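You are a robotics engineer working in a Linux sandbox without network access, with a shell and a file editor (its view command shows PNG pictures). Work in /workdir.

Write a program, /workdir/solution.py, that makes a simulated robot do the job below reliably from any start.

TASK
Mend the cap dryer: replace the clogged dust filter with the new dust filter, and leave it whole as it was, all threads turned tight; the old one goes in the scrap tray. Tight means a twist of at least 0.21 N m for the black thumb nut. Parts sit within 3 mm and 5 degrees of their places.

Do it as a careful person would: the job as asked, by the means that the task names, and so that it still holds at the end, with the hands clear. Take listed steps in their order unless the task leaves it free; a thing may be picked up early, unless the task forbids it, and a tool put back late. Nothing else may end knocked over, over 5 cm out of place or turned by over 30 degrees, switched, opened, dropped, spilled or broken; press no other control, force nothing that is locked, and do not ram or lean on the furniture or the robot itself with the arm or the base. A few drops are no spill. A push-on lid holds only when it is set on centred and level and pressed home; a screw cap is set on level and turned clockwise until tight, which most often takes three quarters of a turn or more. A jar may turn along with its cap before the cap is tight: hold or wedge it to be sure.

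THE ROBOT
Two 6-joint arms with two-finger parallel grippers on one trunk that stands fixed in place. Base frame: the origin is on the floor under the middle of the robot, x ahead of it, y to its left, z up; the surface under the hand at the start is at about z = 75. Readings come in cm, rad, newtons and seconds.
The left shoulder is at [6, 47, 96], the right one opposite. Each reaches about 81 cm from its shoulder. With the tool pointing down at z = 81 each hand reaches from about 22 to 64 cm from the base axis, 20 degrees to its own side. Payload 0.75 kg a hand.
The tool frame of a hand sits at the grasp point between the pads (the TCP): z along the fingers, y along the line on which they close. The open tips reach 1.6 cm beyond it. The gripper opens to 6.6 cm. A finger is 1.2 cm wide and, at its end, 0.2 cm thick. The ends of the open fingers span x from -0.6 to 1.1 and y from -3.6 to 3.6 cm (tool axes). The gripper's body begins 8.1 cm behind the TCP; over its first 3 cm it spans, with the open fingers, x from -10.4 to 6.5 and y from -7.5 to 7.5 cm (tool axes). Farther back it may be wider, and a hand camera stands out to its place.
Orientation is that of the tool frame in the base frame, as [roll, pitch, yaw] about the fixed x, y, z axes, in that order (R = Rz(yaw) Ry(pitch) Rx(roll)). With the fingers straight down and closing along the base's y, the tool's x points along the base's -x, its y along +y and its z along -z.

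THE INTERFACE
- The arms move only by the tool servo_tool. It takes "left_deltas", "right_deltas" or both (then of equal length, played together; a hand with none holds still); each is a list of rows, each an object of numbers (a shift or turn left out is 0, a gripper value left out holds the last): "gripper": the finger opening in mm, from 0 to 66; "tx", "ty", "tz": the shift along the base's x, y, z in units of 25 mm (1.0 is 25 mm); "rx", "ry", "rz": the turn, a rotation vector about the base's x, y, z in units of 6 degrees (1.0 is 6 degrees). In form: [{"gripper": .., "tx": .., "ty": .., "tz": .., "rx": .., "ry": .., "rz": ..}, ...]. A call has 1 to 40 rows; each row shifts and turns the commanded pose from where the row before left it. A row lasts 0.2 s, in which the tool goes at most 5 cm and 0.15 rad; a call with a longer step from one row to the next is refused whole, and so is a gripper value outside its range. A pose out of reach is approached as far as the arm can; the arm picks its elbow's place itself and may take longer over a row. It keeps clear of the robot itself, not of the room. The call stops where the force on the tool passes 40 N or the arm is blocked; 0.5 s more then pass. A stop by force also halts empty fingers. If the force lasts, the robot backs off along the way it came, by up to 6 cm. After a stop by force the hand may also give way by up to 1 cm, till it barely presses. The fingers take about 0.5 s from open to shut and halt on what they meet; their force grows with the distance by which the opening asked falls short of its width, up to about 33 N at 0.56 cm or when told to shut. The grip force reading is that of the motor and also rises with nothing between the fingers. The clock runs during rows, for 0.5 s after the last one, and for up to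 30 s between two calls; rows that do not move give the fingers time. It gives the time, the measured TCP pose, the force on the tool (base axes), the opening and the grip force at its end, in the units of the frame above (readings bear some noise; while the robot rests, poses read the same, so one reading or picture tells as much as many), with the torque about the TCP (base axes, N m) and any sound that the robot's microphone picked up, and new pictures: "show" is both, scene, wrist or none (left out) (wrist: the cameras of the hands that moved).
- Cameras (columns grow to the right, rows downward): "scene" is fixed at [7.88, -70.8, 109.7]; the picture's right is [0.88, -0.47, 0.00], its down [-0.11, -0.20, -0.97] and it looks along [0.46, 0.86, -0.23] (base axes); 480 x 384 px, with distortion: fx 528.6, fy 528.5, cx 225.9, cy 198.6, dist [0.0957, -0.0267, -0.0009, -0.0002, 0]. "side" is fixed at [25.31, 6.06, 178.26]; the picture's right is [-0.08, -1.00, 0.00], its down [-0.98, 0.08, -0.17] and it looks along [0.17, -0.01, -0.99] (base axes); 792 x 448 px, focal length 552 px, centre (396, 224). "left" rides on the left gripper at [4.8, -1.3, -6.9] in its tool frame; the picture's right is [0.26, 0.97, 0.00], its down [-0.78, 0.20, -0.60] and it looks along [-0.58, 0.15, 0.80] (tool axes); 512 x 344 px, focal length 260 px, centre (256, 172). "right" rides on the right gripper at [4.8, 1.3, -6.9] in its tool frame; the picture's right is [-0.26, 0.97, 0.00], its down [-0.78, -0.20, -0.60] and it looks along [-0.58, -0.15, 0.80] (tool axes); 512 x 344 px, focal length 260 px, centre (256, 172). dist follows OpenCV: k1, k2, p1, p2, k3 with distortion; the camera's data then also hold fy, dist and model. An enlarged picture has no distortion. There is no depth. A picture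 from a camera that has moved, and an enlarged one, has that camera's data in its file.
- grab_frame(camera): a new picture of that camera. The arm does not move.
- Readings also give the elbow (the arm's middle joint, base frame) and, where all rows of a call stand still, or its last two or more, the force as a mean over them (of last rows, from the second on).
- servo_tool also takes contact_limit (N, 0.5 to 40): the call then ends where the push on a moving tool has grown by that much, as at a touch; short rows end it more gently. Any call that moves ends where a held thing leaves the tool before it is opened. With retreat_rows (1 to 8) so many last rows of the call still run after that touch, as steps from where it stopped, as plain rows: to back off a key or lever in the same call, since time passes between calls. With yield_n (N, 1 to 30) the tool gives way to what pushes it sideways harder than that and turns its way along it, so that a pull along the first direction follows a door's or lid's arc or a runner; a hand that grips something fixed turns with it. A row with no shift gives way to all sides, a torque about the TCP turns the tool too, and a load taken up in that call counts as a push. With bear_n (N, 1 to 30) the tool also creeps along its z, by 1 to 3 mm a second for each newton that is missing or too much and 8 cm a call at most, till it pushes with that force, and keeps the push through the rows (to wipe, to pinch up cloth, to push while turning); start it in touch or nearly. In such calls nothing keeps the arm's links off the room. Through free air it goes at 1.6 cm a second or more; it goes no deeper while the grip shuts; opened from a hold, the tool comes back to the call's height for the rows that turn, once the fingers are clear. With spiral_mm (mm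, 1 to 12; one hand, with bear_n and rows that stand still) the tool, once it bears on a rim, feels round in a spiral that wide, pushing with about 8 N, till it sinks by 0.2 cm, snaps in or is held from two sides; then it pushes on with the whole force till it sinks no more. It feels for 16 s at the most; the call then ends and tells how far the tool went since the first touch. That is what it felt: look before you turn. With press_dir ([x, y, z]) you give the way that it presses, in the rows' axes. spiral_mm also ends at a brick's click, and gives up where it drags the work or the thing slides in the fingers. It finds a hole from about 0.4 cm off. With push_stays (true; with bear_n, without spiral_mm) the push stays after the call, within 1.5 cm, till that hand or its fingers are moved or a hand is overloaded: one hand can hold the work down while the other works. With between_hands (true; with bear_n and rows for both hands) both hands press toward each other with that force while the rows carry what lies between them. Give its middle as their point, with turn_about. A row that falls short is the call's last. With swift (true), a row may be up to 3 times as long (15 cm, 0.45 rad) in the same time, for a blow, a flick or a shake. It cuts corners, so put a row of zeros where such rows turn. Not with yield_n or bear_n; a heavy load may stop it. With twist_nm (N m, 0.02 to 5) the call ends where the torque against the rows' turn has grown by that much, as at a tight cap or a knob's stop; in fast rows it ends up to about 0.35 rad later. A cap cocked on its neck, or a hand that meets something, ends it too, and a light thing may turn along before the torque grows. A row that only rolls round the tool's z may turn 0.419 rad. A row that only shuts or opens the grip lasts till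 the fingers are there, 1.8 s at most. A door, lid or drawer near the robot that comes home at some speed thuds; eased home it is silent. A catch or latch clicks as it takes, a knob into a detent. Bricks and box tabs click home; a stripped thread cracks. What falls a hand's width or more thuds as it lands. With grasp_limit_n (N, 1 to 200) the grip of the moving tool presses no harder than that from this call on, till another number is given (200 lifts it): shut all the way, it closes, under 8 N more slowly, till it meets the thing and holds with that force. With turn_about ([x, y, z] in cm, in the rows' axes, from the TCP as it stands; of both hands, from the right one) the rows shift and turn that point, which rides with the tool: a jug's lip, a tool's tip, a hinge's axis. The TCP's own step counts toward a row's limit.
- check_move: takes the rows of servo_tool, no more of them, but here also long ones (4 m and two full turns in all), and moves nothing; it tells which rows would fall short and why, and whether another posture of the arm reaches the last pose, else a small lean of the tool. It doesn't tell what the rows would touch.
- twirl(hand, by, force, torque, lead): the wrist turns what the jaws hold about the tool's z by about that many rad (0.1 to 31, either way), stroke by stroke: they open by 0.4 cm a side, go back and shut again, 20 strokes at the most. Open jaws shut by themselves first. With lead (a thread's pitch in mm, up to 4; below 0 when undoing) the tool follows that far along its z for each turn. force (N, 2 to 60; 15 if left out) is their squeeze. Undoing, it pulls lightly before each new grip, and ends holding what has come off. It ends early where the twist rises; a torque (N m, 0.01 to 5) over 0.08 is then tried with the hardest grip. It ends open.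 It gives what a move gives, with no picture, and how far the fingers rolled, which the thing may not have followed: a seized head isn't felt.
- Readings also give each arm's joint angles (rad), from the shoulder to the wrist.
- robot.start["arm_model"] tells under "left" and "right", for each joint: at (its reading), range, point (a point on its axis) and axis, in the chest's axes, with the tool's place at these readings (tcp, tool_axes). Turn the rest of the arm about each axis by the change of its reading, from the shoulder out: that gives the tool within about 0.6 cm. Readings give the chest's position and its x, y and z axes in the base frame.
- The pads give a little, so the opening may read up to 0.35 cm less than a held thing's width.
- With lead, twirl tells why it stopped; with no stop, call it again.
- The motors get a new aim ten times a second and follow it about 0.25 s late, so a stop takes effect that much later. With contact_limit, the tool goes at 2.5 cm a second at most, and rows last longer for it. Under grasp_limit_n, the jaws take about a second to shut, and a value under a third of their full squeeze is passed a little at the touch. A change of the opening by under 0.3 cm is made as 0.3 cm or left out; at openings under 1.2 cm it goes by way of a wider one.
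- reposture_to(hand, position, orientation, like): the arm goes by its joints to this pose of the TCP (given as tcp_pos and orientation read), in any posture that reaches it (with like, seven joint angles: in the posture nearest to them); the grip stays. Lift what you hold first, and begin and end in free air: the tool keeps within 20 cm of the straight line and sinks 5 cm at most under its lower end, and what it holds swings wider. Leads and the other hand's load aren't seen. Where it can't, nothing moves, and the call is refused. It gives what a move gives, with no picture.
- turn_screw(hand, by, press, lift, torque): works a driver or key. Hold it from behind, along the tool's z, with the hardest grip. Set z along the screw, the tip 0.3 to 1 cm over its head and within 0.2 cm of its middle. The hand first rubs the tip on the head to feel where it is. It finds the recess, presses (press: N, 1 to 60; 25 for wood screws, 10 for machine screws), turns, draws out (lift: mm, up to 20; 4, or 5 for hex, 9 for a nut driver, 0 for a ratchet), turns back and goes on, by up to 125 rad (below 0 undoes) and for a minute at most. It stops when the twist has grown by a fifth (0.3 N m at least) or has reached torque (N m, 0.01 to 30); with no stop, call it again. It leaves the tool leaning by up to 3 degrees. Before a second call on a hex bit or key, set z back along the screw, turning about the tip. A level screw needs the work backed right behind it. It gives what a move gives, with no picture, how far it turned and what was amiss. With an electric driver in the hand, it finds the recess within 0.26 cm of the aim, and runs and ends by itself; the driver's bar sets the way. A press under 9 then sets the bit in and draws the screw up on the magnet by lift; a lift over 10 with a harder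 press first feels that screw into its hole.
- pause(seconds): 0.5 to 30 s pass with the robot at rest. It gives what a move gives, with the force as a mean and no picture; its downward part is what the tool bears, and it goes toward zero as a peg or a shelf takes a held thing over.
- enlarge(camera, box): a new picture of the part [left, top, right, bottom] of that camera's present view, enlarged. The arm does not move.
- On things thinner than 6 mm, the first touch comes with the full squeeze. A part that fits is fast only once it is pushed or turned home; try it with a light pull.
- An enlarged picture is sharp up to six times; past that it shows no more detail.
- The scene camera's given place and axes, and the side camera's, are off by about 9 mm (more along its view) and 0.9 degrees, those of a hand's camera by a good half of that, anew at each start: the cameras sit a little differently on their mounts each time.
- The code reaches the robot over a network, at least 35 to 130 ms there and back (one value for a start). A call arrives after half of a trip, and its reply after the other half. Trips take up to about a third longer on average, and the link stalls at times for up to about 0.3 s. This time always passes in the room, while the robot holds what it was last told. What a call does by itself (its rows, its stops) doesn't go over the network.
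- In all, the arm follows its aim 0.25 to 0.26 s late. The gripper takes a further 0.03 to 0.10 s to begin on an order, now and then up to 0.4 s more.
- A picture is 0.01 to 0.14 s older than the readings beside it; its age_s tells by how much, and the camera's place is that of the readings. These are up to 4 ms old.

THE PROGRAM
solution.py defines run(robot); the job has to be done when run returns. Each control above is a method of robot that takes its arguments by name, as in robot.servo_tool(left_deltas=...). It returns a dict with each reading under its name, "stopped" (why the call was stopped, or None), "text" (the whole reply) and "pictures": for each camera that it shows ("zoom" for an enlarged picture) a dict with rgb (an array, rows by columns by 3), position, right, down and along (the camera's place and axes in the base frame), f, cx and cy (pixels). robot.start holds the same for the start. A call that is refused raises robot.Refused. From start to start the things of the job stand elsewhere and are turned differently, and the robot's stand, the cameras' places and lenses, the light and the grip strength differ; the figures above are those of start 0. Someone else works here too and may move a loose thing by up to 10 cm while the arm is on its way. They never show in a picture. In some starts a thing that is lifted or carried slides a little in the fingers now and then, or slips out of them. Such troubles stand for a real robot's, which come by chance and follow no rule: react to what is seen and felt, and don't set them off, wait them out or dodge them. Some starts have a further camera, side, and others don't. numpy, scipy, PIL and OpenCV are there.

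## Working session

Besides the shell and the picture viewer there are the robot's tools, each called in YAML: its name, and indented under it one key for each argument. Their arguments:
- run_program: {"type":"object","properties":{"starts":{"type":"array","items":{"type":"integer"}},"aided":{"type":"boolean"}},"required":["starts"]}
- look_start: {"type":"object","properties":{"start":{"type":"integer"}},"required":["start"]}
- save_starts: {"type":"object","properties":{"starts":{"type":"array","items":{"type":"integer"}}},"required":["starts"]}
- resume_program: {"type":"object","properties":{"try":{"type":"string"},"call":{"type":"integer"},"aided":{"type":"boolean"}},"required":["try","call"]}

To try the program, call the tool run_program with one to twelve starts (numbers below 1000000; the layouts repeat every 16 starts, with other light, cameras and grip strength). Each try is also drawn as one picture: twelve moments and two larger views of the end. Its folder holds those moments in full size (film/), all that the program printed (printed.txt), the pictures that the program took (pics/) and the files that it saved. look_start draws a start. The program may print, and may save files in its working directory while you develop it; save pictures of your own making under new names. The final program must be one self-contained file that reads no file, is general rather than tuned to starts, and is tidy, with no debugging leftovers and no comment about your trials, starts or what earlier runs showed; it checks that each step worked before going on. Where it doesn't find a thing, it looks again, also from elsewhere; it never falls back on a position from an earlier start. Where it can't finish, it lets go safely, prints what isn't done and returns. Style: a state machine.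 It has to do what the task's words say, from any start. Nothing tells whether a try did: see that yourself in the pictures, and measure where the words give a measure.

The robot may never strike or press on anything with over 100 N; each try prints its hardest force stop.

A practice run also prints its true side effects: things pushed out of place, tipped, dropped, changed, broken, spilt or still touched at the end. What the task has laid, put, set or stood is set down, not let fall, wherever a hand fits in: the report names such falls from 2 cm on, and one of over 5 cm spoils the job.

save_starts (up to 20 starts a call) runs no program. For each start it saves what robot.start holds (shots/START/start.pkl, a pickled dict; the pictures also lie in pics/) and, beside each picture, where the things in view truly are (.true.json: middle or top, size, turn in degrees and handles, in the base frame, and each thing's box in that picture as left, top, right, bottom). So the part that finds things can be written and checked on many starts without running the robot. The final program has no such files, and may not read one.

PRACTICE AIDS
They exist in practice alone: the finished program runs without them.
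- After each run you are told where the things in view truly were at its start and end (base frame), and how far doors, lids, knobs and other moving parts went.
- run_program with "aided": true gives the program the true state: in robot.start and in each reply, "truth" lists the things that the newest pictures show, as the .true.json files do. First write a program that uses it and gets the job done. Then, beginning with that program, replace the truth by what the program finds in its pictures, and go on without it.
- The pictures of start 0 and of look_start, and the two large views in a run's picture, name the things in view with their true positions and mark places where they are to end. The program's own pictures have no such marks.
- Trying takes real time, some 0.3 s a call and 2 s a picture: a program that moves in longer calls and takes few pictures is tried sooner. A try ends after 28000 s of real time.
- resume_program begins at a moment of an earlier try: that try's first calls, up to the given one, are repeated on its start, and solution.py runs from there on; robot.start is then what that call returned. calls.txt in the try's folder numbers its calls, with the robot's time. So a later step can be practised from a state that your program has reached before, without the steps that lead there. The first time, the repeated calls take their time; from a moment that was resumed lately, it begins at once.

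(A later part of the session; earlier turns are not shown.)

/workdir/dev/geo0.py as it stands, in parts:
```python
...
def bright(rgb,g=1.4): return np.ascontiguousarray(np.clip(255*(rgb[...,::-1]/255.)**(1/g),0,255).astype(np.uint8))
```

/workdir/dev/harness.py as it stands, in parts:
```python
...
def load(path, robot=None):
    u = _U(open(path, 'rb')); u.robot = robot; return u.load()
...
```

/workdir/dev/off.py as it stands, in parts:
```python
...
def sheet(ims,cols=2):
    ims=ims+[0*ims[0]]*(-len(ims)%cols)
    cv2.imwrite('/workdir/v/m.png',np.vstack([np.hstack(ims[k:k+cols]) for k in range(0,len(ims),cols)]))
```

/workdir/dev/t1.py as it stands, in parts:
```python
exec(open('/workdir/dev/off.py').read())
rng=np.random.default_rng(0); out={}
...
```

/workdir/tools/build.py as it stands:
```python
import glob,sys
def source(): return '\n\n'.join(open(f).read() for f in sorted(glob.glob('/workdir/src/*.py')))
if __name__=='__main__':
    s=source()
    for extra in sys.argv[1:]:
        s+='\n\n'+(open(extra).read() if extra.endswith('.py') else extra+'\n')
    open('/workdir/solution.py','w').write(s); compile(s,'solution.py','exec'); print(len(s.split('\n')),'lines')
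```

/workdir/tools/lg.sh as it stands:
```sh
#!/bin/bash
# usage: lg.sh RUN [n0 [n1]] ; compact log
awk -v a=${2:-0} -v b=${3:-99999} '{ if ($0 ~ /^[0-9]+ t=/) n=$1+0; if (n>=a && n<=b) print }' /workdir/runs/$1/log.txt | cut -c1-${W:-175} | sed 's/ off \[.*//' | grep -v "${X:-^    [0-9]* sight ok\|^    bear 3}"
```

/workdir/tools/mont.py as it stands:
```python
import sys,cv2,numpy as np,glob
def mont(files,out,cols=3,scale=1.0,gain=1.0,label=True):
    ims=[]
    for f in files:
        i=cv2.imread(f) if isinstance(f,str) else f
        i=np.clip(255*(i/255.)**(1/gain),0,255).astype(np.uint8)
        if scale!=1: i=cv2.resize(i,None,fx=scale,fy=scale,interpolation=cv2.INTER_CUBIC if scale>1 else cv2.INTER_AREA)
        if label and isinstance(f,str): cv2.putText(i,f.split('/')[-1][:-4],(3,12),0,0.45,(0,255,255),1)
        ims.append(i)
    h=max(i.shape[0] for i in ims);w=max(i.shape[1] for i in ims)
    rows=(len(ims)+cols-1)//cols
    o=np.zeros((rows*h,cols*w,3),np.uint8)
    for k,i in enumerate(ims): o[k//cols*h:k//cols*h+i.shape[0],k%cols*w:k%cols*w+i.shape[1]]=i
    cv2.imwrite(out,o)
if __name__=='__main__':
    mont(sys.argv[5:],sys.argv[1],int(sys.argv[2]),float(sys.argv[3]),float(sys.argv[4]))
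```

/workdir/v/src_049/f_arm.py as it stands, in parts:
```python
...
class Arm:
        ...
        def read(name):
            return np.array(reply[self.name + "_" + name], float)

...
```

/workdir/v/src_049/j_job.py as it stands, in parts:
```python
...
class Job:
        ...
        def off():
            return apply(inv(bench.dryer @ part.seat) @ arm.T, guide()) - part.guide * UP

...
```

```bash
cd /workdir && X="bear 3" W=190 tools/lg.sh 050_start218 985 1200 | grep -v "find_loose\|genexpr" | head -120
```

```text
991 t=1738 real=1519 GRASP first thumb nut 
999 t=1746 real=1524 LIFT first thumb nut 
    1003 inspect_hold 0.70/50 [0.02 0.08 0.02] [ 0.3 -0.2 -0. ] at [30.94 -3.45 78.05] tilt 1.0 0.1s
1003 t=1750 real=1526 CARRY first thumb nut 
1003 t=1750 real=1527 PEEK first thumb nut 
    1010 inspect_hold 0.72/51 [-0.01 -0.01 -0.  ] [-0.6  0.1 -0. ] at [45.64 -5.39 85.4 ] tilt 0.6 0.1s
    1010 sight ok 0.70/105 tool rel [-0.04  0.13  0.16] [-0.4  0.5  0.3] dryer [40.96  1.16 75.96] 127.8
1010 t=1760 real=1535 SEAT first thumb nut 
    1015 inspect_hold 0.73/52 [-0.   -0.02  0.01] [-0.1  0.1  0. ] at [45.98 -5.22 83.77] tilt 0.2 0.1s
    1015 sight ok 0.65/82 tool rel [-0.02 -0.02 -0.01] [-0.1  0.1 -0. ] dryer [40.97  1.16 75.96] 127.9
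    steer [-0.2  -0.2  -0.44] [-0.1  0.  -0.2] -> [ 0.04 -0.01 -0.1 ] [ 0.4 -0.4 -0.3] 4
    pressed [ 0.17  0.15 -1.51] [ 0.6 -0.5 -0. ] part in dryer [-8.18  0.02  5.79] F [ 0.9 -0.2  6.9] 6.7s
    1026 inspect_hold 0.72/52 [-0.01 -0.05  0.05] [-0.5  0.2 -0. ] at [45.97 -5.35 81.8 ] tilt 0.2 0.2s
    1026 sight ok 0.78/85 tool rel [ 0.04 -0.01 -0.07] [ 0.3  0.2 -0. ] dryer [40.91  1.06 75.96] 127.8
    bear 4.0 4 t: 1795.4
    pressed [-0.42 -0.26 -0.03] [ 0.4 -0.4 -1.4] part in dryer [-8.13  0.52  5.74] F [7.7 7.  9.5] 17.5s
    1029 inspect_hold 0.72/52 [-0.   -0.01  0.01] [-0.   0.1 -0. ] at [45.48 -5.69 81.71] tilt 0.2 0.1s
    1029 sight ok 0.86/94 tool rel [-0.01 -0.45 -0.  ] [0.  0.1 1.2] dryer [40.68  0.87 75.96] 126.7
1029 t=1796 real=1578 RELEASE first thumb nut 
    1034 sight ok 0.73/109 tool rel [0.01 0.02 0.02] [0. 0. 0.] dryer [40.7   0.88 75.96] 126.8
1034 t=1801 real=1586 RECOVER first thumb nut !!!!!! the first thumb nut doesn't show on its seat
1036 t=1805 real=1587 SEARCH first thumb nut 
    1041 sight ok 0.77/119 tool rel [ 0.06 -0.06 -0.13] [0.  0.  0.3] dryer [40.69  0.87 75.96] 126.8
1041 t=1811 real=1597 CHOOSE first thumb nut 
1041 t=1811 real=1597 SCREW first thumb nut 
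    strokes right lean 8
    1046 sight ok 0.58/89 tool rel [0.11 0.04 0.07] [-0.  -0.2  0.2] dryer [40.71  0.89 75.96] 126.8
    1049 sight ok 0.56/81 tool rel [ 0.03 -0.01  0.02] [-0.   0.2  0. ] dryer [40.69  0.88 75.97] 126.8
    1053 see_nut 0.48/38 [-0.03  0.2  -0.18] [-0.2  0.   0. ] at [45.51 -5.53 82.41] tilt 0.2 0.1s
    1058 see_nut 0.47/39 [-0.13  0.18 -0.26] [-0.2 -0.1  0. ] at [45.42 -5.54 82.34] tilt 0.2 0.1s
    wind [0.8 1. ] {'play': 0.0} out 6.08 rise 0.62 nut-axis [0.2  0.07 0.22] [ 0.12 -0.    0.06] droop 0.03 t 1849 
    1063 see_nut 0.55/43 [-0.08  0.18 -0.26] [-0.1 -0.   0. ] at [45.48 -5.53 82.33] tilt 0.1 0.2s
    wind [0.8 3. ] {'play': 0.0} out 5.70 rise 0.61 nut-axis [-0.06 -0.2  -0.31] [ 0.11 -0.04 -0.02] droop -0.20 t 1864 
    1067 see_nut 0.44/34 [ 0.03  0.2  -0.16] [-0.1 -0.  -0. ] at [45.48 -5.41 82.43] tilt 0.1 0.1s
    wind [0.8]  out 5.20 rise 0.70 nut-axis [-0.02 -0.18 -0.37] [0.34 0.07 0.23] droop -0.18 t 1885 
    1073 see_nut 0.37/29 [-0.08  0.24 -0.23] [-0.1 -0.1 -0. ] at [45.39 -5.35 82.44] tilt 0.2 0.1s
    see_nut failed 0.31645569620253167
1073 t=1886 real=1644 RECOVER first thumb nut !!!!!! the first thumb nut doesn't show on its stud
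1075 t=1889 real=1645 SEARCH first thumb nut 
    1078 sight ok 0.72/114 tool rel [ 0.09 -0.07  0.15] [-0.1 -0.3 -0.3] dryer [40.6   1.01 75.97] 126.5
    1082 sight ok 0.75/149 tool rel [-0.26  0.03 -0.22] [ 0.3  0.  -0.1] dryer [40.59  1.01 75.98] 126.3
    1085 sight ok 0.75/106 tool rel [0.01 0.07 0.02] [ 0.2 -0.   0.3] dryer [40.59  1.02 75.99] 126.3
1085 t=1916 real=1668 CHOOSE first thumb nut 
1085 t=1916 real=1668 SCREW first thumb nut 
    strokes right lean 11
    1088 sight ok 0.62/91 tool rel [ 0.04 -0.09  0.06] [-0.2 -0.1 -0.2] dryer [40.59  1.01 75.99] 126.3
    1091 sight ok 0.57/85 tool rel [ 0.   -0.02  0.03] [-0.  -0.  -0.1] dryer [40.59  1.02 75.99] 126.3
    1096 see_nut 0.46/36 [-0.02  0.25 -0.21] [-0.2  0.  -0. ] at [45.43 -5.42 82.48] tilt 0.2 0.1s
    1099 see_nut 0.41/33 [-0.09  0.16 -0.19] [-0.1 -0.1 -0. ] at [45.37 -5.46 82.5 ] tilt 0.2 0.1s
    wind [0.8]  out 4.70 rise 0.70 nut-axis [ 0.16  0.01 -0.03] [ 0.16  0.01 -0.03] droop 0.03 t 1957 
    1102 see_nut 0.51/39 [-0.08  0.17 -0.25] [-0.1 -0.1 -0. ] at [45.63 -5.3  82.44] tilt 0.1 0.1s
    wind [0.8]  out 4.20 rise 0.64 nut-axis [ 0.17  0.38 -0.34] [0.34 0.27 0.01] droop 0.04 t 1976 
    1107 see_nut 0.44/36 [-0.09  0.13 -0.23] [-0.1 -0.1 -0. ] at [45.45 -5.5  82.4 ] tilt 0.1 0.1s
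    wind [0.8]  out 3.70 rise 0.60 nut-axis [0.15 0.17 0.01] [0.15 0.17 0.01] droop -0.09 t 1993 
1108 t=1993 real=1718 HAUL_BACK first thumb nut 
    1110 see_nut 0.44/34 [-0.11  0.16 -0.16] [-0.1 -0.1 -0. ] at [45.5  -5.52 82.43] tilt 0.1 0.1s
    1113 see_nut 0.49/38 [-0.04  0.11 -0.24] [-0.1  0.  -0. ] at [45.49 -5.58 82.38] tilt 0.1 0.1s
    1119 see_nut 0.41/32 [ 0.    0.18 -0.21] [-0.2  0.  -0. ] at [46.59 -4.82 82.36] tilt 0.2 0.1s
    1128 see_nut 0.48/37 [-0.06  0.18 -0.18] [-0.1 -0.  -0. ] at [47.48 -4.07 82.37] tilt 0.1 0.1s
    1133 see_nut 0.46/37 [-0.1   0.16 -0.21] [-0.1 -0.1 -0. ] at [47.44 -4.09 82.35] tilt 0.2 0.1s
1135 t=2023 real=1743 CHOOSE first thumb nut 
1135 t=2023 real=1743 SCREW first thumb nut 
    strokes right lean 11
    1138 sight ok 0.59/94 tool rel [ 0.03 -0.04 -0.02] [-0.1 -0.   0.2] dryer [41.81  1.62 75.99] 134.3
    1141 sight ok 0.56/84 tool rel [-0.02 -0.01 -0.  ] [ 0. -0. -0.] dryer [41.81  1.63 75.99] 134.3
    1146 see_nut 0.52/42 [-0.06  0.15 -0.19] [-0.1 -0.  -0. ] at [47.43 -4.07 82.35] tilt 0.1 0.1s
    1150 see_nut 0.53/41 [-0.15  0.16 -0.28] [-0.1 -0.1 -0. ] at [47.4  -4.11 82.26] tilt 0.2 0.1s
    wind [0.8]  out 3.20 rise 0.54 nut-axis [ 0.11  0.05 -0.03] [ 0.11  0.05 -0.03] droop 0.07 t 2056 
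    1153 see_nut 0.46/37 [-0.13  0.11 -0.2 ] [-0.1 -0.1  0. ] at [47.46 -4.18 82.33] tilt 0.1 0.1s
    wind [0.8]  out 2.70 rise 0.61 nut-axis [ 0.17 -0.03 -0.14] [ 0.17 -0.03 -0.14] droop -0.05 t 2073 
    1156 see_nut 0.51/40 [-0.12  0.17 -0.21] [-0.2 -0.1 -0. ] at [47.51 -4.13 82.39] tilt 0.2 0.1s
    wind [0.8]  out 2.20 rise 0.68 nut-axis [-0.09  0.04 -0.13] [-0.09  0.04 -0.13] droop -0.11 t 2090 
    1159 see_nut 0.46/38 [-0.1   0.21 -0.17] [-0.2 -0.1  0. ] at [47.52 -4.07 82.5 ] tilt 0.2 0.1s
1161 t=2095 real=1793 CHOOSE first thumb nut 
1161 t=2095 real=1793 UNSCREW first thumb nut 
    strokes right lean 11
    1164 sight ok 0.60/95 tool rel [ 0.03 -0.01  0.03] [-0.  -0.1 -0.1] dryer [41.9   1.6  75.99] 134.3
    1167 sight ok 0.59/90 tool rel [-0.02 -0.01  0.01] [-0. -0. -0.] dryer [41.9   1.6  75.99] 134.2
    1171 see_nut 0.47/39 [-0.04  0.18 -0.2 ] [-0.2  0.  -0. ] at [47.53 -4.06 82.49] tilt 0.2 0.1s
    1176 see_nut 0.37/29 [ 0.08  0.17 -0.19] [-0.1  0.  -0. ] at [47.62 -4.08 82.5 ] tilt 0.1 0.1s
    see_nut failed 0.3717948717948718
1176 t=2111 real=1806 RECOVER first thumb nut !!!!!! the first thumb nut doesn't show on its stud
1178 t=2115 real=1807 SEARCH first thumb nut 
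    1181 sight ok 0.69/115 tool rel [ 0.03 -0.02  0.09] [-0.1 -0.1 -0.1] dryer [41.81  1.62 75.99] 134.4
1181 t=2118 real=1814 CHOOSE first thumb nut 
1181 t=2118 real=1814 UNSCREW first thumb nut 
    strokes right lean 11
    1185 sight ok 0.62/95 tool rel [ 0.03  0.05 -0.11] [ 0.2 -0.1  0.1] dryer [41.81  1.62 75.99] 134.4
    1188 sight ok 0.59/88 tool rel [-0.02 -0.01  0.02] [-0. -0. -0.] dryer [41.81  1.62 75.99] 134.4
    1193 see_nut 0.44/36 [-0.01  0.18 -0.14] [-0.2  0.  -0. ] at [47.51 -4.06 82.55] tilt 0.2 0.2s
    wind [-0.4  3.  40.   0. ]  out 5.39 rise 0.70 nut-axis [ 0.2   0.06 -0.04] [0.07 0.15 0.34] droop 0.45 t 2148 
1197 t=2148 real=1833 DRAW_OFF first thumb nut 
    1199 see_nut 0.29/24 [ 0.19  0.2  -0.27] [-0.1  0.1 -0. ] at [47.67 -4.02 82.42] tilt 0.1 0.2s
    see_nut failed 0.2804878048780488
1199 t=2148 real=1835 RECOVER first thumb nut !!!!!! the first thumb nut doesn't show on its stud
```

```bash
cd /workdir && X="bear 3" W=190 tools/lg.sh 050_start218 170 330 | grep -v "genexpr" | head -110; cat > /tmp/q1.py <<'E'
exec(open('/workdir/dev/off.py').read())
run=sys.argv[1]; ims=[]
for n in sys.argv[2:]:
    v,j=load('/workdir/runs/%s/v%04d.pkl'%(run,int(n)))
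    im=cv2.resize(bright(v.rgb,1.7),None,fx=1.4,fy=1.4,interpolation=cv2.INTER_CUBIC); cv2.putText(im,n,(5,20),0,.7,(0,255,255),2); ims.append(im)
sheet(ims)
E
python3 /tmp/q1.py 050_start209 527 532 535 550 553 556
```

```text
172 t=348 real=383 DRAW_OFF first thumb nut 
    wind [-0.8  1. ] {'play': 0.3, 'keep_hold': True} out 6.19 rise 0.70 nut-axis [ 0.18 -0.32  0.68] [-0.08 -0.11  0.08] droop 0.48 t 355 
    182 hangs True rise 0.62 ['0.83/68 d=0.74', '0.76/64 d=0.73', '0.77/65 d=0.73'] Fz -9.5
184 t=363 real=399 DRAW_OFF first thumb nut 
    wind [-0.8  1. ] {'play': 0.3, 'keep_hold': True} out 6.31 rise 0.70 nut-axis [ 0.23 -0.34 -0.38] [-0.36 -0.23 -0.13] droop 0.48 t 370 
    195 hangs True rise 0.68 ['0.81/69 d=0.78', '0.84/71 d=0.78', '0.83/69 d=0.78'] Fz -10.1
197 t=378 real=418 DRAW_OFF first thumb nut 
    wind [-0.8  1. ] {'play': 0.3, 'keep_hold': True} out 6.44 rise 0.70 nut-axis [ 0.44 -0.35  0.41] [-0.17 -0.13 -0.18] droop 0.48 t 386 
204 t=387 real=428 DRAW_OFF first thumb nut 
    wind [-0.8  1. ] {'play': 0.3, 'keep_hold': True} out 6.56 rise 0.70 nut-axis [-0.11 -0.19 -0.69] [-0.06 -0.02  0.28] droop 0.48 t 394 
211 t=396 real=434 DRAW_OFF first thumb nut 
    213 see_nut 0.18/14 [ 0.35  0.29 -0.22] [-0.1  0.2  0. ] at [47.35 -6.19 82.42] tilt 0.2 0.1s
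    see_nut failed 0.1282051282051282
213 t=397 real=437 RECOVER first thumb nut !!!!!! the first thumb nut doesn't show on its stud
215 t=401 real=438 SEARCH first thumb nut 
    218 sight ok 0.71/109 tool rel [ 0.15  0.03 -0.2 ] [0.6 0.2 0.2] dryer [42.48  0.21 75.93] 123.6
    218 find_loose 0.79/219 [-0.11  0.35 -0.11] [ 0.1 -0.4  0.1] at [ 35.4  -16.38  75.69] tilt 0.4 0.3s
    222 sight ok 0.81/158 tool rel [-0.23  0.01 -0.01] [ 0.4  0.3 -0.5] dryer [42.39  0.16 75.95] 124.0
    222 find_loose 0.90/140 [ 0.13 -0.11 -0.05] [-0.1 -0.1  0.8] at [ 35.53 -16.49  75.75] tilt 0.1 0.2s
    225 sight ok 0.71/101 tool rel [ 0.03  0.07 -0.01] [ 0.2 -0.1  0. ] dryer [42.39  0.15 75.95] 124.0
    225 find_loose 0.92/205 [ 0.03  0.06 -0.17] [ 0.1 -0.3 -0.4] at [ 35.56 -16.44  75.63] tilt 0.3 0.4s
    225 find_loose 0.57/24 [24.75 10.31 -0.02] [ 0. -0. -0.] at [71.75  3.83 75.78] tilt 0.0 0.2s
    225 find_loose 0.71/30 [19.03  7.75  0.02] [-0.1  0.1 -0. ] at [66.03  1.27 81.32] tilt 0.2 0.2s
225 t=426 real=460 CHOOSE first thumb nut 
225 t=426 real=460 LOOK_ROUND first thumb nut 
225 t=426 real=460 PLAN first thumb nut 
225 t=426 real=460 MAKE_ROOM first thumb nut 
225 t=426 real=460 PLAN dome cage 
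225 t=426 real=461 APPROACH dome cage right -> BOARD lean 0
    228 find_loose 0.82/271 [-0.18 -0.13  0.13] [ 0.   0.4 -0. ] at [ 35.38 -16.57  75.76] tilt 0.1 0.9s
    231 find_loose 0.83/326 [-0.02 -0.03  0.04] [ 0.   0.1 -0.1] at [ 35.36 -16.6   75.81] tilt 0.2 0.9s
231 t=438 real=468 GRASP dome cage 
    234 find_loose 0.83/310 [0.03 0.01 0.01] [ 0.1 -0.  -0. ] at [ 35.4  -16.58  75.82] tilt 0.3 0.8s
236 t=444 real=472 LIFT dome cage 
    240 inspect_hold 0.81/273 [ 0.   -0.02  0.03] [-0.1 -0.  -0. ] at [ 35.31 -16.61  78.31] tilt 0.5 0.5s
240 t=447 real=475 CARRY dome cage 
241 t=455 real=480 SET_DOWN dome cage 
    243 inspect_hold 0.79/266 [-0.    0.01 -0.  ] [ 0. -0.  0.] at [ 33.91 -16.73  78.87] tilt 2.6 0.4s
    pressed [ 0.11  0.02 -0.51] [ 0.4 -0.1  0.1] part in dryer [-9.13 16.14 -0.13] F [-1.8 -1.5  6.9] 4.4s
246 t=463 real=487 RELEASE dome cage 
    251 find_loose 0.87/273 [-0.16 -0.14 -0.02] [-0.1 -0.4 -0. ] at [ 33.95 -16.58  75.78] tilt 0.4 0.5s
251 t=467 real=491 CHOOSE dome cage 
251 t=467 real=491 CHOOSE first thumb nut 
251 t=467 real=491 LOOK_ROUND first thumb nut 
251 t=467 real=491 PLAN first thumb nut 
251 t=467 real=491 MAKE_ROOM first thumb nut 
251 t=467 real=491 PLAN new dust filter 
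253 t=475 real=496 APPROACH new dust filter left -> BOARD lean 0
    257 find_loose 0.93/186 [0.1  0.07 0.19] [-0.2  0.  -0. ] at [36.84 27.11 76.06] tilt 0.1 0.2s
    260 find_loose 0.94/209 [0.01 0.   0.  ] [0.  0.1 0. ] at [36.85 27.12 76.06] tilt 0.1 0.3s
260 t=484 real=500 GRASP new dust filter 
    265 find_loose 0.95/230 [-0.02 -0.02 -0.  ] [-0.1  0.1  0. ] at [36.83 27.1  76.06] tilt 0.1 0.3s
267 t=490 real=503 LIFT new dust filter 
    271 inspect_hold 0.95/207 [ 0.01 -0.01  0.  ] [ 0.1  0.  -0. ] at [36.79 27.05 78.52] tilt 0.2 0.2s
271 t=493 real=509 CARRY new dust filter 
278 t=510 real=519 SET_DOWN new dust filter 
    280 inspect_hold 0.97/210 [-0.    0.   -0.01] [-0.  -0.1 -0. ] at [50.26 26.87 78.23] tilt 0.0 0.2s
    pressed [ 0.17 -0.07 -0.28] [-0.3 -0.5  0. ] part in dryer [ 17.6  -21.55   0.11] F [-1.5  0.7  6.9] 4.5s
283 t=518 real=526 RELEASE new dust filter 
    288 find_loose 1.00/202 [-0.02 -0.02  0.3 ] [-0.4 -0.3  0. ] at [50.41 26.77 76.1 ] tilt 0.5 0.6s
288 t=522 real=529 CHOOSE new dust filter 
288 t=522 real=529 CHOOSE first thumb nut 
288 t=522 real=529 LOOK_ROUND first thumb nut 
288 t=522 real=529 PLAN first thumb nut 
288 t=522 real=529 MAKE_ROOM first thumb nut 
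288 t=522 real=529 RECOVER first thumb nut !!!!!! no arm can move the first thumb nut
290 t=525 real=531 SEARCH first thumb nut 
    295 sight ok 0.80/159 tool rel [ 0.    0.1  -0.15] [-0.3 -0.2 -0.2] dryer [42.42  0.2  75.95] 124.0
    295 find_loose 0.77/179 [-0.02  0.24 -0.09] [ 0.2 -0.8  0.1] at [ 33.93 -16.34  75.71] tilt 0.9 0.3s
    295 find_loose 0.44/19 [ 0.19 -8.79  0.04] [-0.1 -0.1  0. ] at [ 49.47 -13.66  75.84] tilt 0.1 0.1s
    295 find_loose 0.82/42 [ 0.42  0.09 -0.22] [-0.1  0.   0. ] at [49.7  -4.78 81.08] tilt 0.1 0.2s
295 t=532 real=540 CHOOSE first thumb nut 
295 t=532 real=540 LOOK_ROUND first thumb nut 
295 t=532 real=540 PLAN first thumb nut 
295 t=532 real=540 MAKE_ROOM first thumb nut 
295 t=532 real=540 RECOVER first thumb nut !!!!!! no arm can move the first thumb nut
297 t=539 real=543 SEARCH first thumb nut 
    303 sight ok 0.72/173 tool rel [-0.   -0.1   0.02] [ 0.1  0.1 -0. ] dryer [42.4   0.2  75.95] 124.0
    303 find_loose 0.76/72 [-0.01  0.01 -0.01] [-0.1 -0.3  0. ] at [ 33.92 -16.33  75.79] tilt 0.3 0.2s
    303 find_loose 0.30/12 [10.04 -8.77  0.04] [-0.1  0.  -0. ] at [ 59.74 -13.55  75.84] tilt 0.1 0.1s
    303 find_loose 0.82/41 [ 0.03  0.03 -0.17] [-0.2 -0.1  0. ] at [49.73 -4.75 81.13] tilt 0.2 0.2s
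303 t=553 real=556 CHOOSE first thumb nut 
303 t=553 real=556 LOOK_ROUND first thumb nut 
303 t=553 real=556 PLAN first thumb nut 
305 t=568 real=562 APPROACH first thumb nut right -> BOARD lean 25
    309 find_loose 0.70/45 [ 0.02  0.02 -0.19] [ 0.7 -0.2 -0. ] at [49.75 -4.73 80.94] tilt 0.5 0.2s
    312 find_loose 0.71/46 [-0.03 -0.04  0.07] [-0.2  0.3  0. ] at [49.73 -4.77 81.02] tilt 0.3 0.3s
312 t=578 real=571 GRASP first thumb nut 
    316 find_loose 0.81/64 [ 0.03  0.04 -0.02] [ 0.5 -0.4 -0. ] at [49.75 -4.72 80.99] tilt 0.9 0.2s
320 t=587 real=578 LIFT first thumb nut 
    325 inspect_hold 0.70/49 [ 0.11 -0.02  0.07] [-0.2 -0.3 -0. ] at [49.78 -4.73 85.36] tilt 0.7 0.1s
325 t=592 real=582 CARRY first thumb nut 
```

View /workdir/v/m.png

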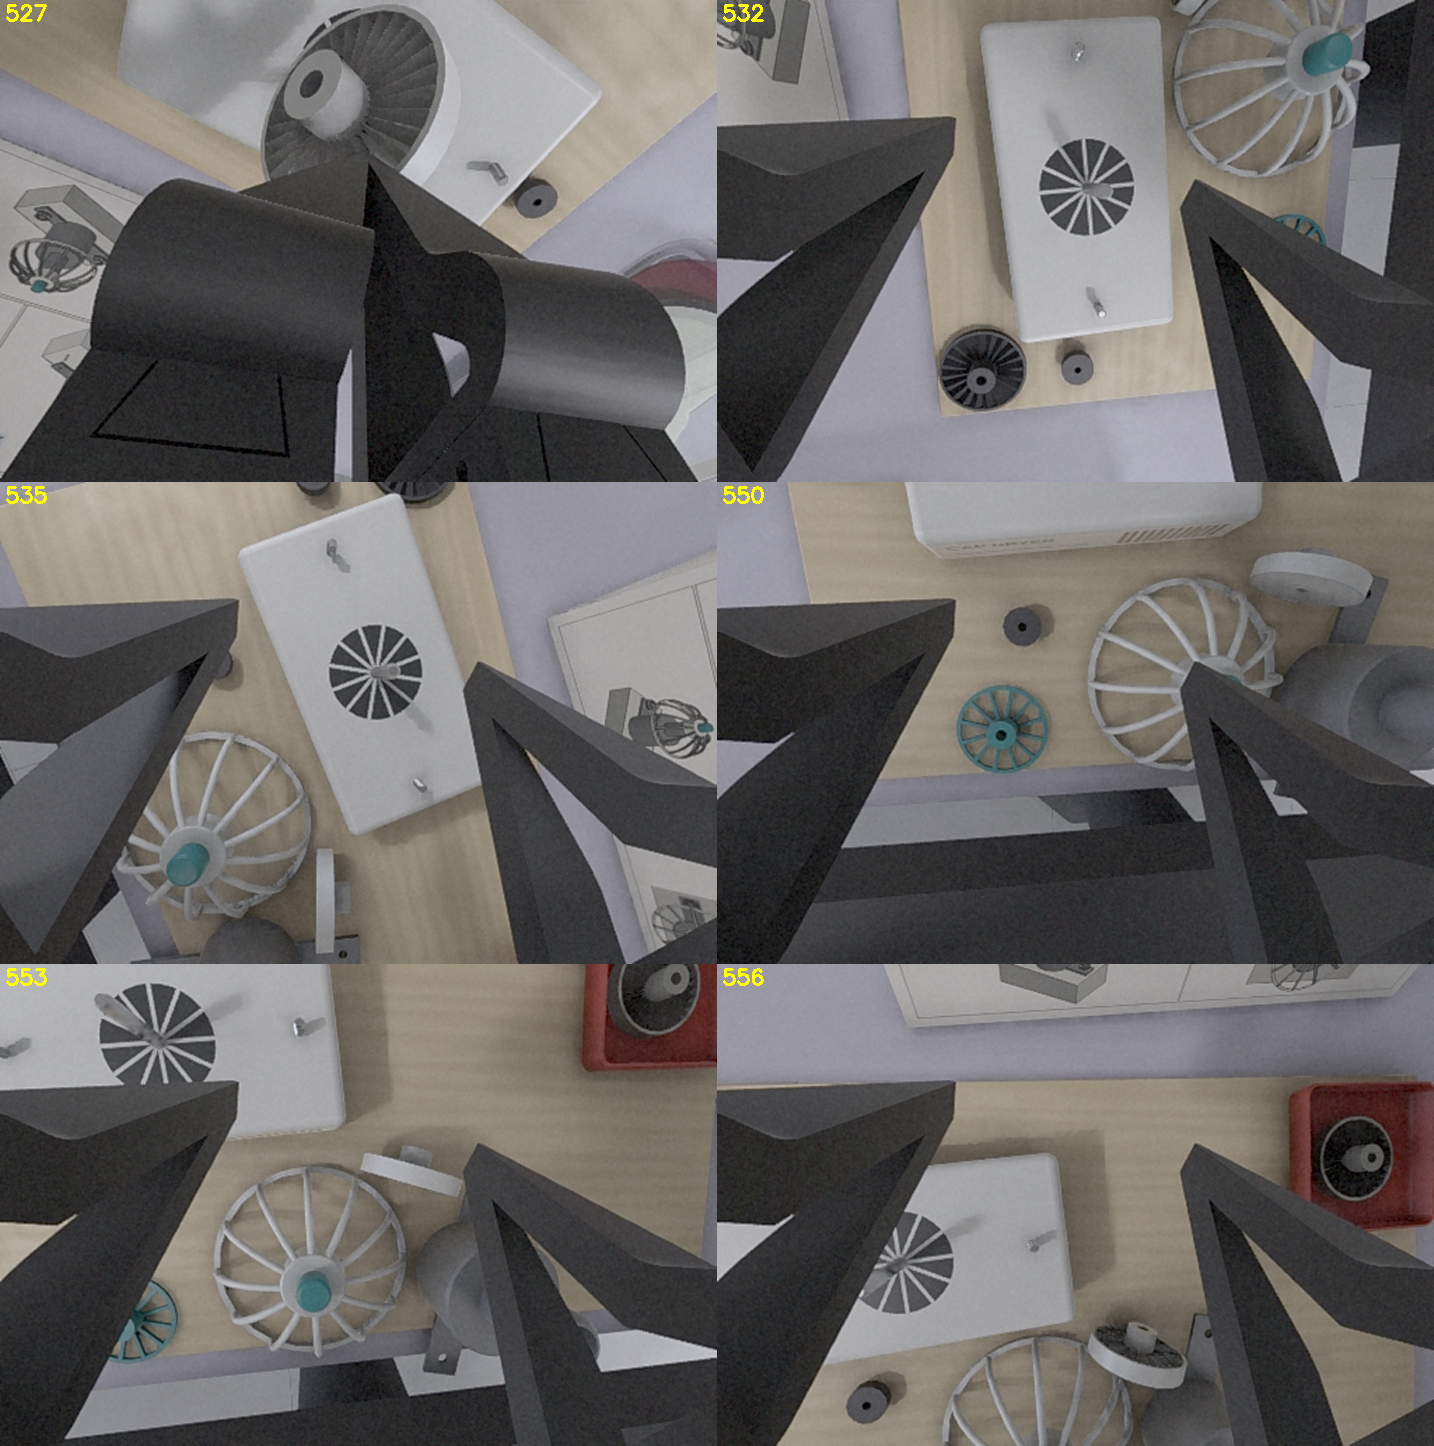

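```bash
cd /workdir && awk '$1>=168 && $1<=214' runs/050_start218/rows.txt | cut -c1-175 | sed 's/M \[[^]]*\]//; s/q \[.*//'; python3 /tmp/q1.py 050_start218 199 206 209 213 218 316 2>&1 | tail -1; ls runs/050_start218/v0[12]*.pkl | tail -42 | xargs -n1 basename | tr '\n' ' '
```

```text
168 344.5 r 2 [ 0.23 -0.12  0.61  0.47 -0.54 -0.57]   | [46.92, -7.21, 84.72] F [2.2, 3.9, -9.8]  w 2.53 
169 345.3 r 1 [0. 0. 0. 0. 0. 0.]   | [46.91, -7.2, 84.74] F [1.2, 3.1, -9.2]  w 2.53 
171 347.2 r 2 [-0.54 -0.54 -3.55 -1.72  1.97  0.09]   | [47.11, -7.48, 84.01] F [4.4, 3.9, 10.1]  w 2.53 
172 348.5 r 3 [  0.     0.     0.    -0.81   5.9  -45.45] 38.0  | [47.3, -7.71, 83.63] F [-6.9, -6.7, 0.9]  w 3.84 
173 349.3 r 1 [0. 0. 0. 0. 0. 0.]   | [47.3, -7.73, 83.62] F [-6.7, -6.9, 1.3]  w 3.84 
175 351.3 r 2 [-0.04  0.38  1.61  1.09 -3.05 -0.87]   | [47.14, -7.43, 83.68] F [15.7, 13.4, -2.3]  w 3.84 
176 352.3 r 2 [ 0.06 -0.06  0.58  0.59 -0.57  0.21]   | [47.09, -7.44, 84.21] F [15.2, 13.3, -2.5]  w 3.84 
177 355.2 r 6 [ 0.08 -0.09 -0.71 -1.83 -5.18 45.21] 0.0 {'grasp_limit_n': 8.0} | [47.04, -7.48, 84.43] F [-12.4, -10.0, 0.0]  w 2.58 
178 356.6 r 1 [0. 0. 0. 0. 0. 0.] 0.0 {'grasp_limit_n': 16.0} | [47.02, -7.5, 84.43] F [-11.9, -9.8, 0.1]  w 2.53 
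179 357.8 r 3 [ 0.24  0.07  2.19  0.59 -0.62 -0.23]   | [46.74, -7.44, 84.99] F [0.0, 2.1, -9.2]  w 2.53 
180 358.8 r 2 [ 0.37  0.01  0.66  0.73 -1.11 -0.63]   | [46.81, -7.39, 85.03] F [2.8, 4.4, -10.6]  w 2.53 
181 359.6 r 1 [0. 0. 0. 0. 0. 0.]   | [46.82, -7.37, 85.06] F [2.9, 6.0, -9.5]  w 2.53 
183 361.6 r 2 [-0.59 -0.27 -2.74 -1.25  1.27 -0.08]   | [47.02, -7.58, 84.45] F [8.9, 8.4, 2.4]  w 2.53 
184 363.1 r 3 [  0.     0.     0.     0.68   6.35 -45.39] 38.0  | [47.27, -7.89, 84.67] F [-5.7, -5.0, -0.6]  w 3.84 
185 363.9 r 1 [0. 0. 0. 0. 0. 0.]   | [47.26, -7.88, 84.67] F [-1.5, -2.0, 0.4]  w 3.84 
187 366.0 r 2 [-0.31  0.51 -0.78  0.16  0.22  0.88]   | [47.07, -7.42, 84.28] F [-7.4, -7.1, 2.0]  w 3.84 
188 366.8 r 1 [ 0.11 -0.13  0.34  0.14  0.02  0.26]   | [46.99, -7.35, 84.4] F [-12.4, -10.1, -0.3]  w 3.84 
189 367.6 r 1 [ 0.27 -0.09  0.74  0.61 -0.88 -0.46]   | [47.19, -7.29, 84.4] F [11.5, 10.2, -0.2]  w 3.84 
190 370.3 r 6 [ 0.01 -0.28 -0.28 -1.6  -5.14 45.23] 0.0 {'grasp_limit_n': 8.0} | [46.99, -7.68, 84.33] F [-14.3, -12.1, 1.0]  w 2.58 
191 371.6 r 1 [0. 0. 0. 0. 0. 0.] 0.0 {'grasp_limit_n': 16.0} | [46.99, -7.68, 84.33] F [-4.5, -3.8, 1.0]  w 2.53 
192 372.9 r 3 [ 0.2   0.04  1.9   0.4  -0.42 -0.17]   | [46.74, -7.58, 84.96] F [-8.4, -5.5, -10.1]  w 2.53 
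193 373.9 r 2 [ 0.34 -0.03  0.58  0.9  -0.86 -0.28]   | [46.8, -7.5, 84.99] F [4.2, 5.8, -9.6]  w 2.53 
194 374.7 r 1 [0. 0. 0. 0. 0. 0.]   | [46.82, -7.49, 85.02] F [4.8, 6.5, -10.1]  w 2.53 
196 376.8 r 2 [-0.61 -0.57 -3.58 -1.84  2.11  0.06]   | [47.03, -7.74, 84.36] F [-1.4, -0.9, 5.7]  w 2.53 
197 378.2 r 3 [  0.     0.     0.    -0.1    6.15 -45.42] 38.0  | [47.21, -8.21, 83.89] F [-13.8, -10.9, 0.5]  w 3.84 
198 379.1 r 1 [0. 0. 0. 0. 0. 0.]   | [47.23, -8.19, 83.88] F [-10.3, -9.2, 1.0]  w 3.84 
200 381.2 r 2 [-0.03  0.62  1.04  1.06 -2.51 -0.02]   | [47.31, -7.9, 83.61] F [14.5, 12.4, -2.5]  w 3.84 
201 382.3 r 2 [-0.31  0.25  0.69  0.12 -0.05  0.21]   | [47.06, -7.6, 84.06] F [9.8, 8.0, -5.4]  w 3.84 
202 383.1 r 1 [ 0.11 -0.07  0.19  0.3  -0.25  0.12]   | [47.04, -7.56, 84.45] F [13.7, 12.9, -2.0]  w 3.84 
203 385.6 r 6 [-0.05 -0.08 -0.84 -2.07 -4.99 45.35] 0.0 {'grasp_limit_n': 8.0} | [46.93, -7.58, 84.71] F [-10.8, -9.6, -0.3]  w 2.76 
204 387.1 r 3 [  0.     0.     0.     0.76   6.1  -45.42] 38.0  | [47.1, -7.62, 84.97] F [-4.5, -4.5, 0.9]  w 3.84 
205 387.9 r 1 [0. 0. 0. 0. 0. 0.]   | [47.11, -7.62, 84.96] F [-2.6, -2.5, 2.4]  w 3.84 
207 389.8 r 2 [-0.15 -0.07 -1.35 -0.04  0.26  0.1 ]   | [47.2, -7.6, 84.14] F [1.8, 1.7, 3.8]  w 3.84 
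208 390.7 r 1 [-0.08  0.06  1.12  0.57 -0.24 -0.04]   | [47.03, -7.62, 84.02] F [9.6, 8.5, -0.7]  w 3.84 
209 391.5 r 1 [ 0.15  0.1   0.36  0.28 -0.33  0.08]   | [46.93, -7.65, 83.99] F [6.9, 5.7, -1.6]  w 3.84 
210 393.9 r 6 [ 0.11 -0.09 -0.08 -1.35 -5.69 45.1 ] 0.0 {'grasp_limit_n': 8.0} | [47.01, -7.56, 84.76] F [-6.1, -5.1, -0.9]  w 2.76 
211 396.1 r 3 [  0.     0.     0.     0.13   6.25 -45.41] 38.0  | [47.2, -7.6, 84.94] F [-7.0, -6.5, 0.0]  w 3.84 
212 396.9 r 1 [0. 0. 0. 0. 0. 0.]   | [47.22, -7.62, 84.94] F [-9.1, -9.2, -0.6]  w 3.84 
214 399.3 r 1 [0. 0. 0. 0. 0. 0.] 41.0 {'grasp_limit_n': 40.0} | [47.18, -7.6, 84.95] F [-10.8, -11.0, -0.9]  w 4.14 
FileNotFoundError: [Errno 2] No such file or directory: '/workdir/runs/050_start218/v0209.pkl'
v0100.pkl v0103.pkl v0109.pkl v0112.pkl v0118.pkl v0123.pkl v0128.pkl v0134.pkl v0137.pkl v0144.pkl v0148.pkl v0157.pkl v0161.pkl v0170.pkl v0174.pkl v0182.pkl v0186.pkl v0195.pkl v0199.pkl v0206.pkl v0213.pkl v0218.pkl v0222.pkl v0225.pkl v0228.pkl v0231.pkl v0234.pkl v0240.pkl v0243.pkl v0251.pkl v0257.pkl v0260.pkl v0265.pkl v0271.pkl v0280.pkl v0288.pkl v0295.pkl 
```

```bash
cd /workdir && ls && wc -l src/*.py && grep -n "def " src/j_job.py
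```

```text
dev
pics
runs
shots
solution.py
src
src_old
start0
tools
v
   106 src/a_math.py
   191 src/b_solids.py
   236 src/c_vision.py
    76 src/d_hand.py
    66 src/e_chain.py
   197 src/f_arm.py
    80 src/g_belief.py
   184 src/h_parts.py
   300 src/i_plan.py
   783 src/j_job.py
  2219 total
19:def teal_spots(view):
27:def is_red(warmth, purple):
31:def is_wood(warmth, purple):
35:def levelled(T, z=BOARD_TOP):
40:    def __init__(self, robot):
53:    def run(self):
63:    def note(self, trouble):
67:    def part(self):
72:    def travel(self, goal, opening=None):
82:    def rest(self):
85:    def use(self, arm):
90:    def look_from_above(self, point, height, used, either_arm=False):
101:    def sight_dryer(self, view, radius=0.0, turns=(0.0,), but=None, insist=False):
111:    def find_dryer(self, view):
131:    def find_loose(self, view, part, guess, radius):
142:    def try_tilts(self, view, fit):
151:    def find_on_seat(self, view, part, rises=(0.0,)):
163:    def find_bulky_parts(self, view):
175:    def hood_offset(self, view):
183:    def find_tray(self, views, guess, radius):
193:    def find_board(self, views):
199:    def tray_has_moved(self, view, distance):
208:    def observe(self, radius, view=None):
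222:    def inspect_hold(self):
242:    def survey(self):
264:    def take_stock(self, views):
274:    def choose(self):
284:    def look_round(self):
302:    def plan(self):
310:    def make_room(self):
320:    def grasp_pose(self, rise=0.0):
323:    def approach(self):
332:    def grasp(self):
346:    def lift(self):
361:    def carry(self):
377:    def set_down(self):
391:    def peek(self):
402:    def seat(self):
406:        def at(height):
409:        def guide():
412:        def off():
415:        def seen_off():
420:        def seated(within):
452:    def let_go(self):
457:    def release(self):
477:    def stroke_pose(self, roll=0.0, rise=0.0):
481:    def straddle(self):
494:    def see_nut(self):
506:    def centre_on_nut(self, roll, play=0.0):
524:    def wind(self, sweep, count=4, force=LIGHT_GRIP, play=0.4, keep_hold=False):
540:    def leave_nut(self):
545:    def way_home(self):
548:    def has_crept(self):
554:    def haul_back(self):
573:    def unscrew(self):
588:    def draw_off(self):
611:    def swing_back(self):
615:    def comes_off(self):
627:    def dryer_hangs(self):
642:    def screw(self):
658:    def start_nut_anew(self):
666:    def wrench(self):
683:    def tighten(self):
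703:    def recover(self):
716:    def back_off(self):
730:    def search(self):
752:    def give_up(self):
773:    def finish(self):
782:def run(robot):
```

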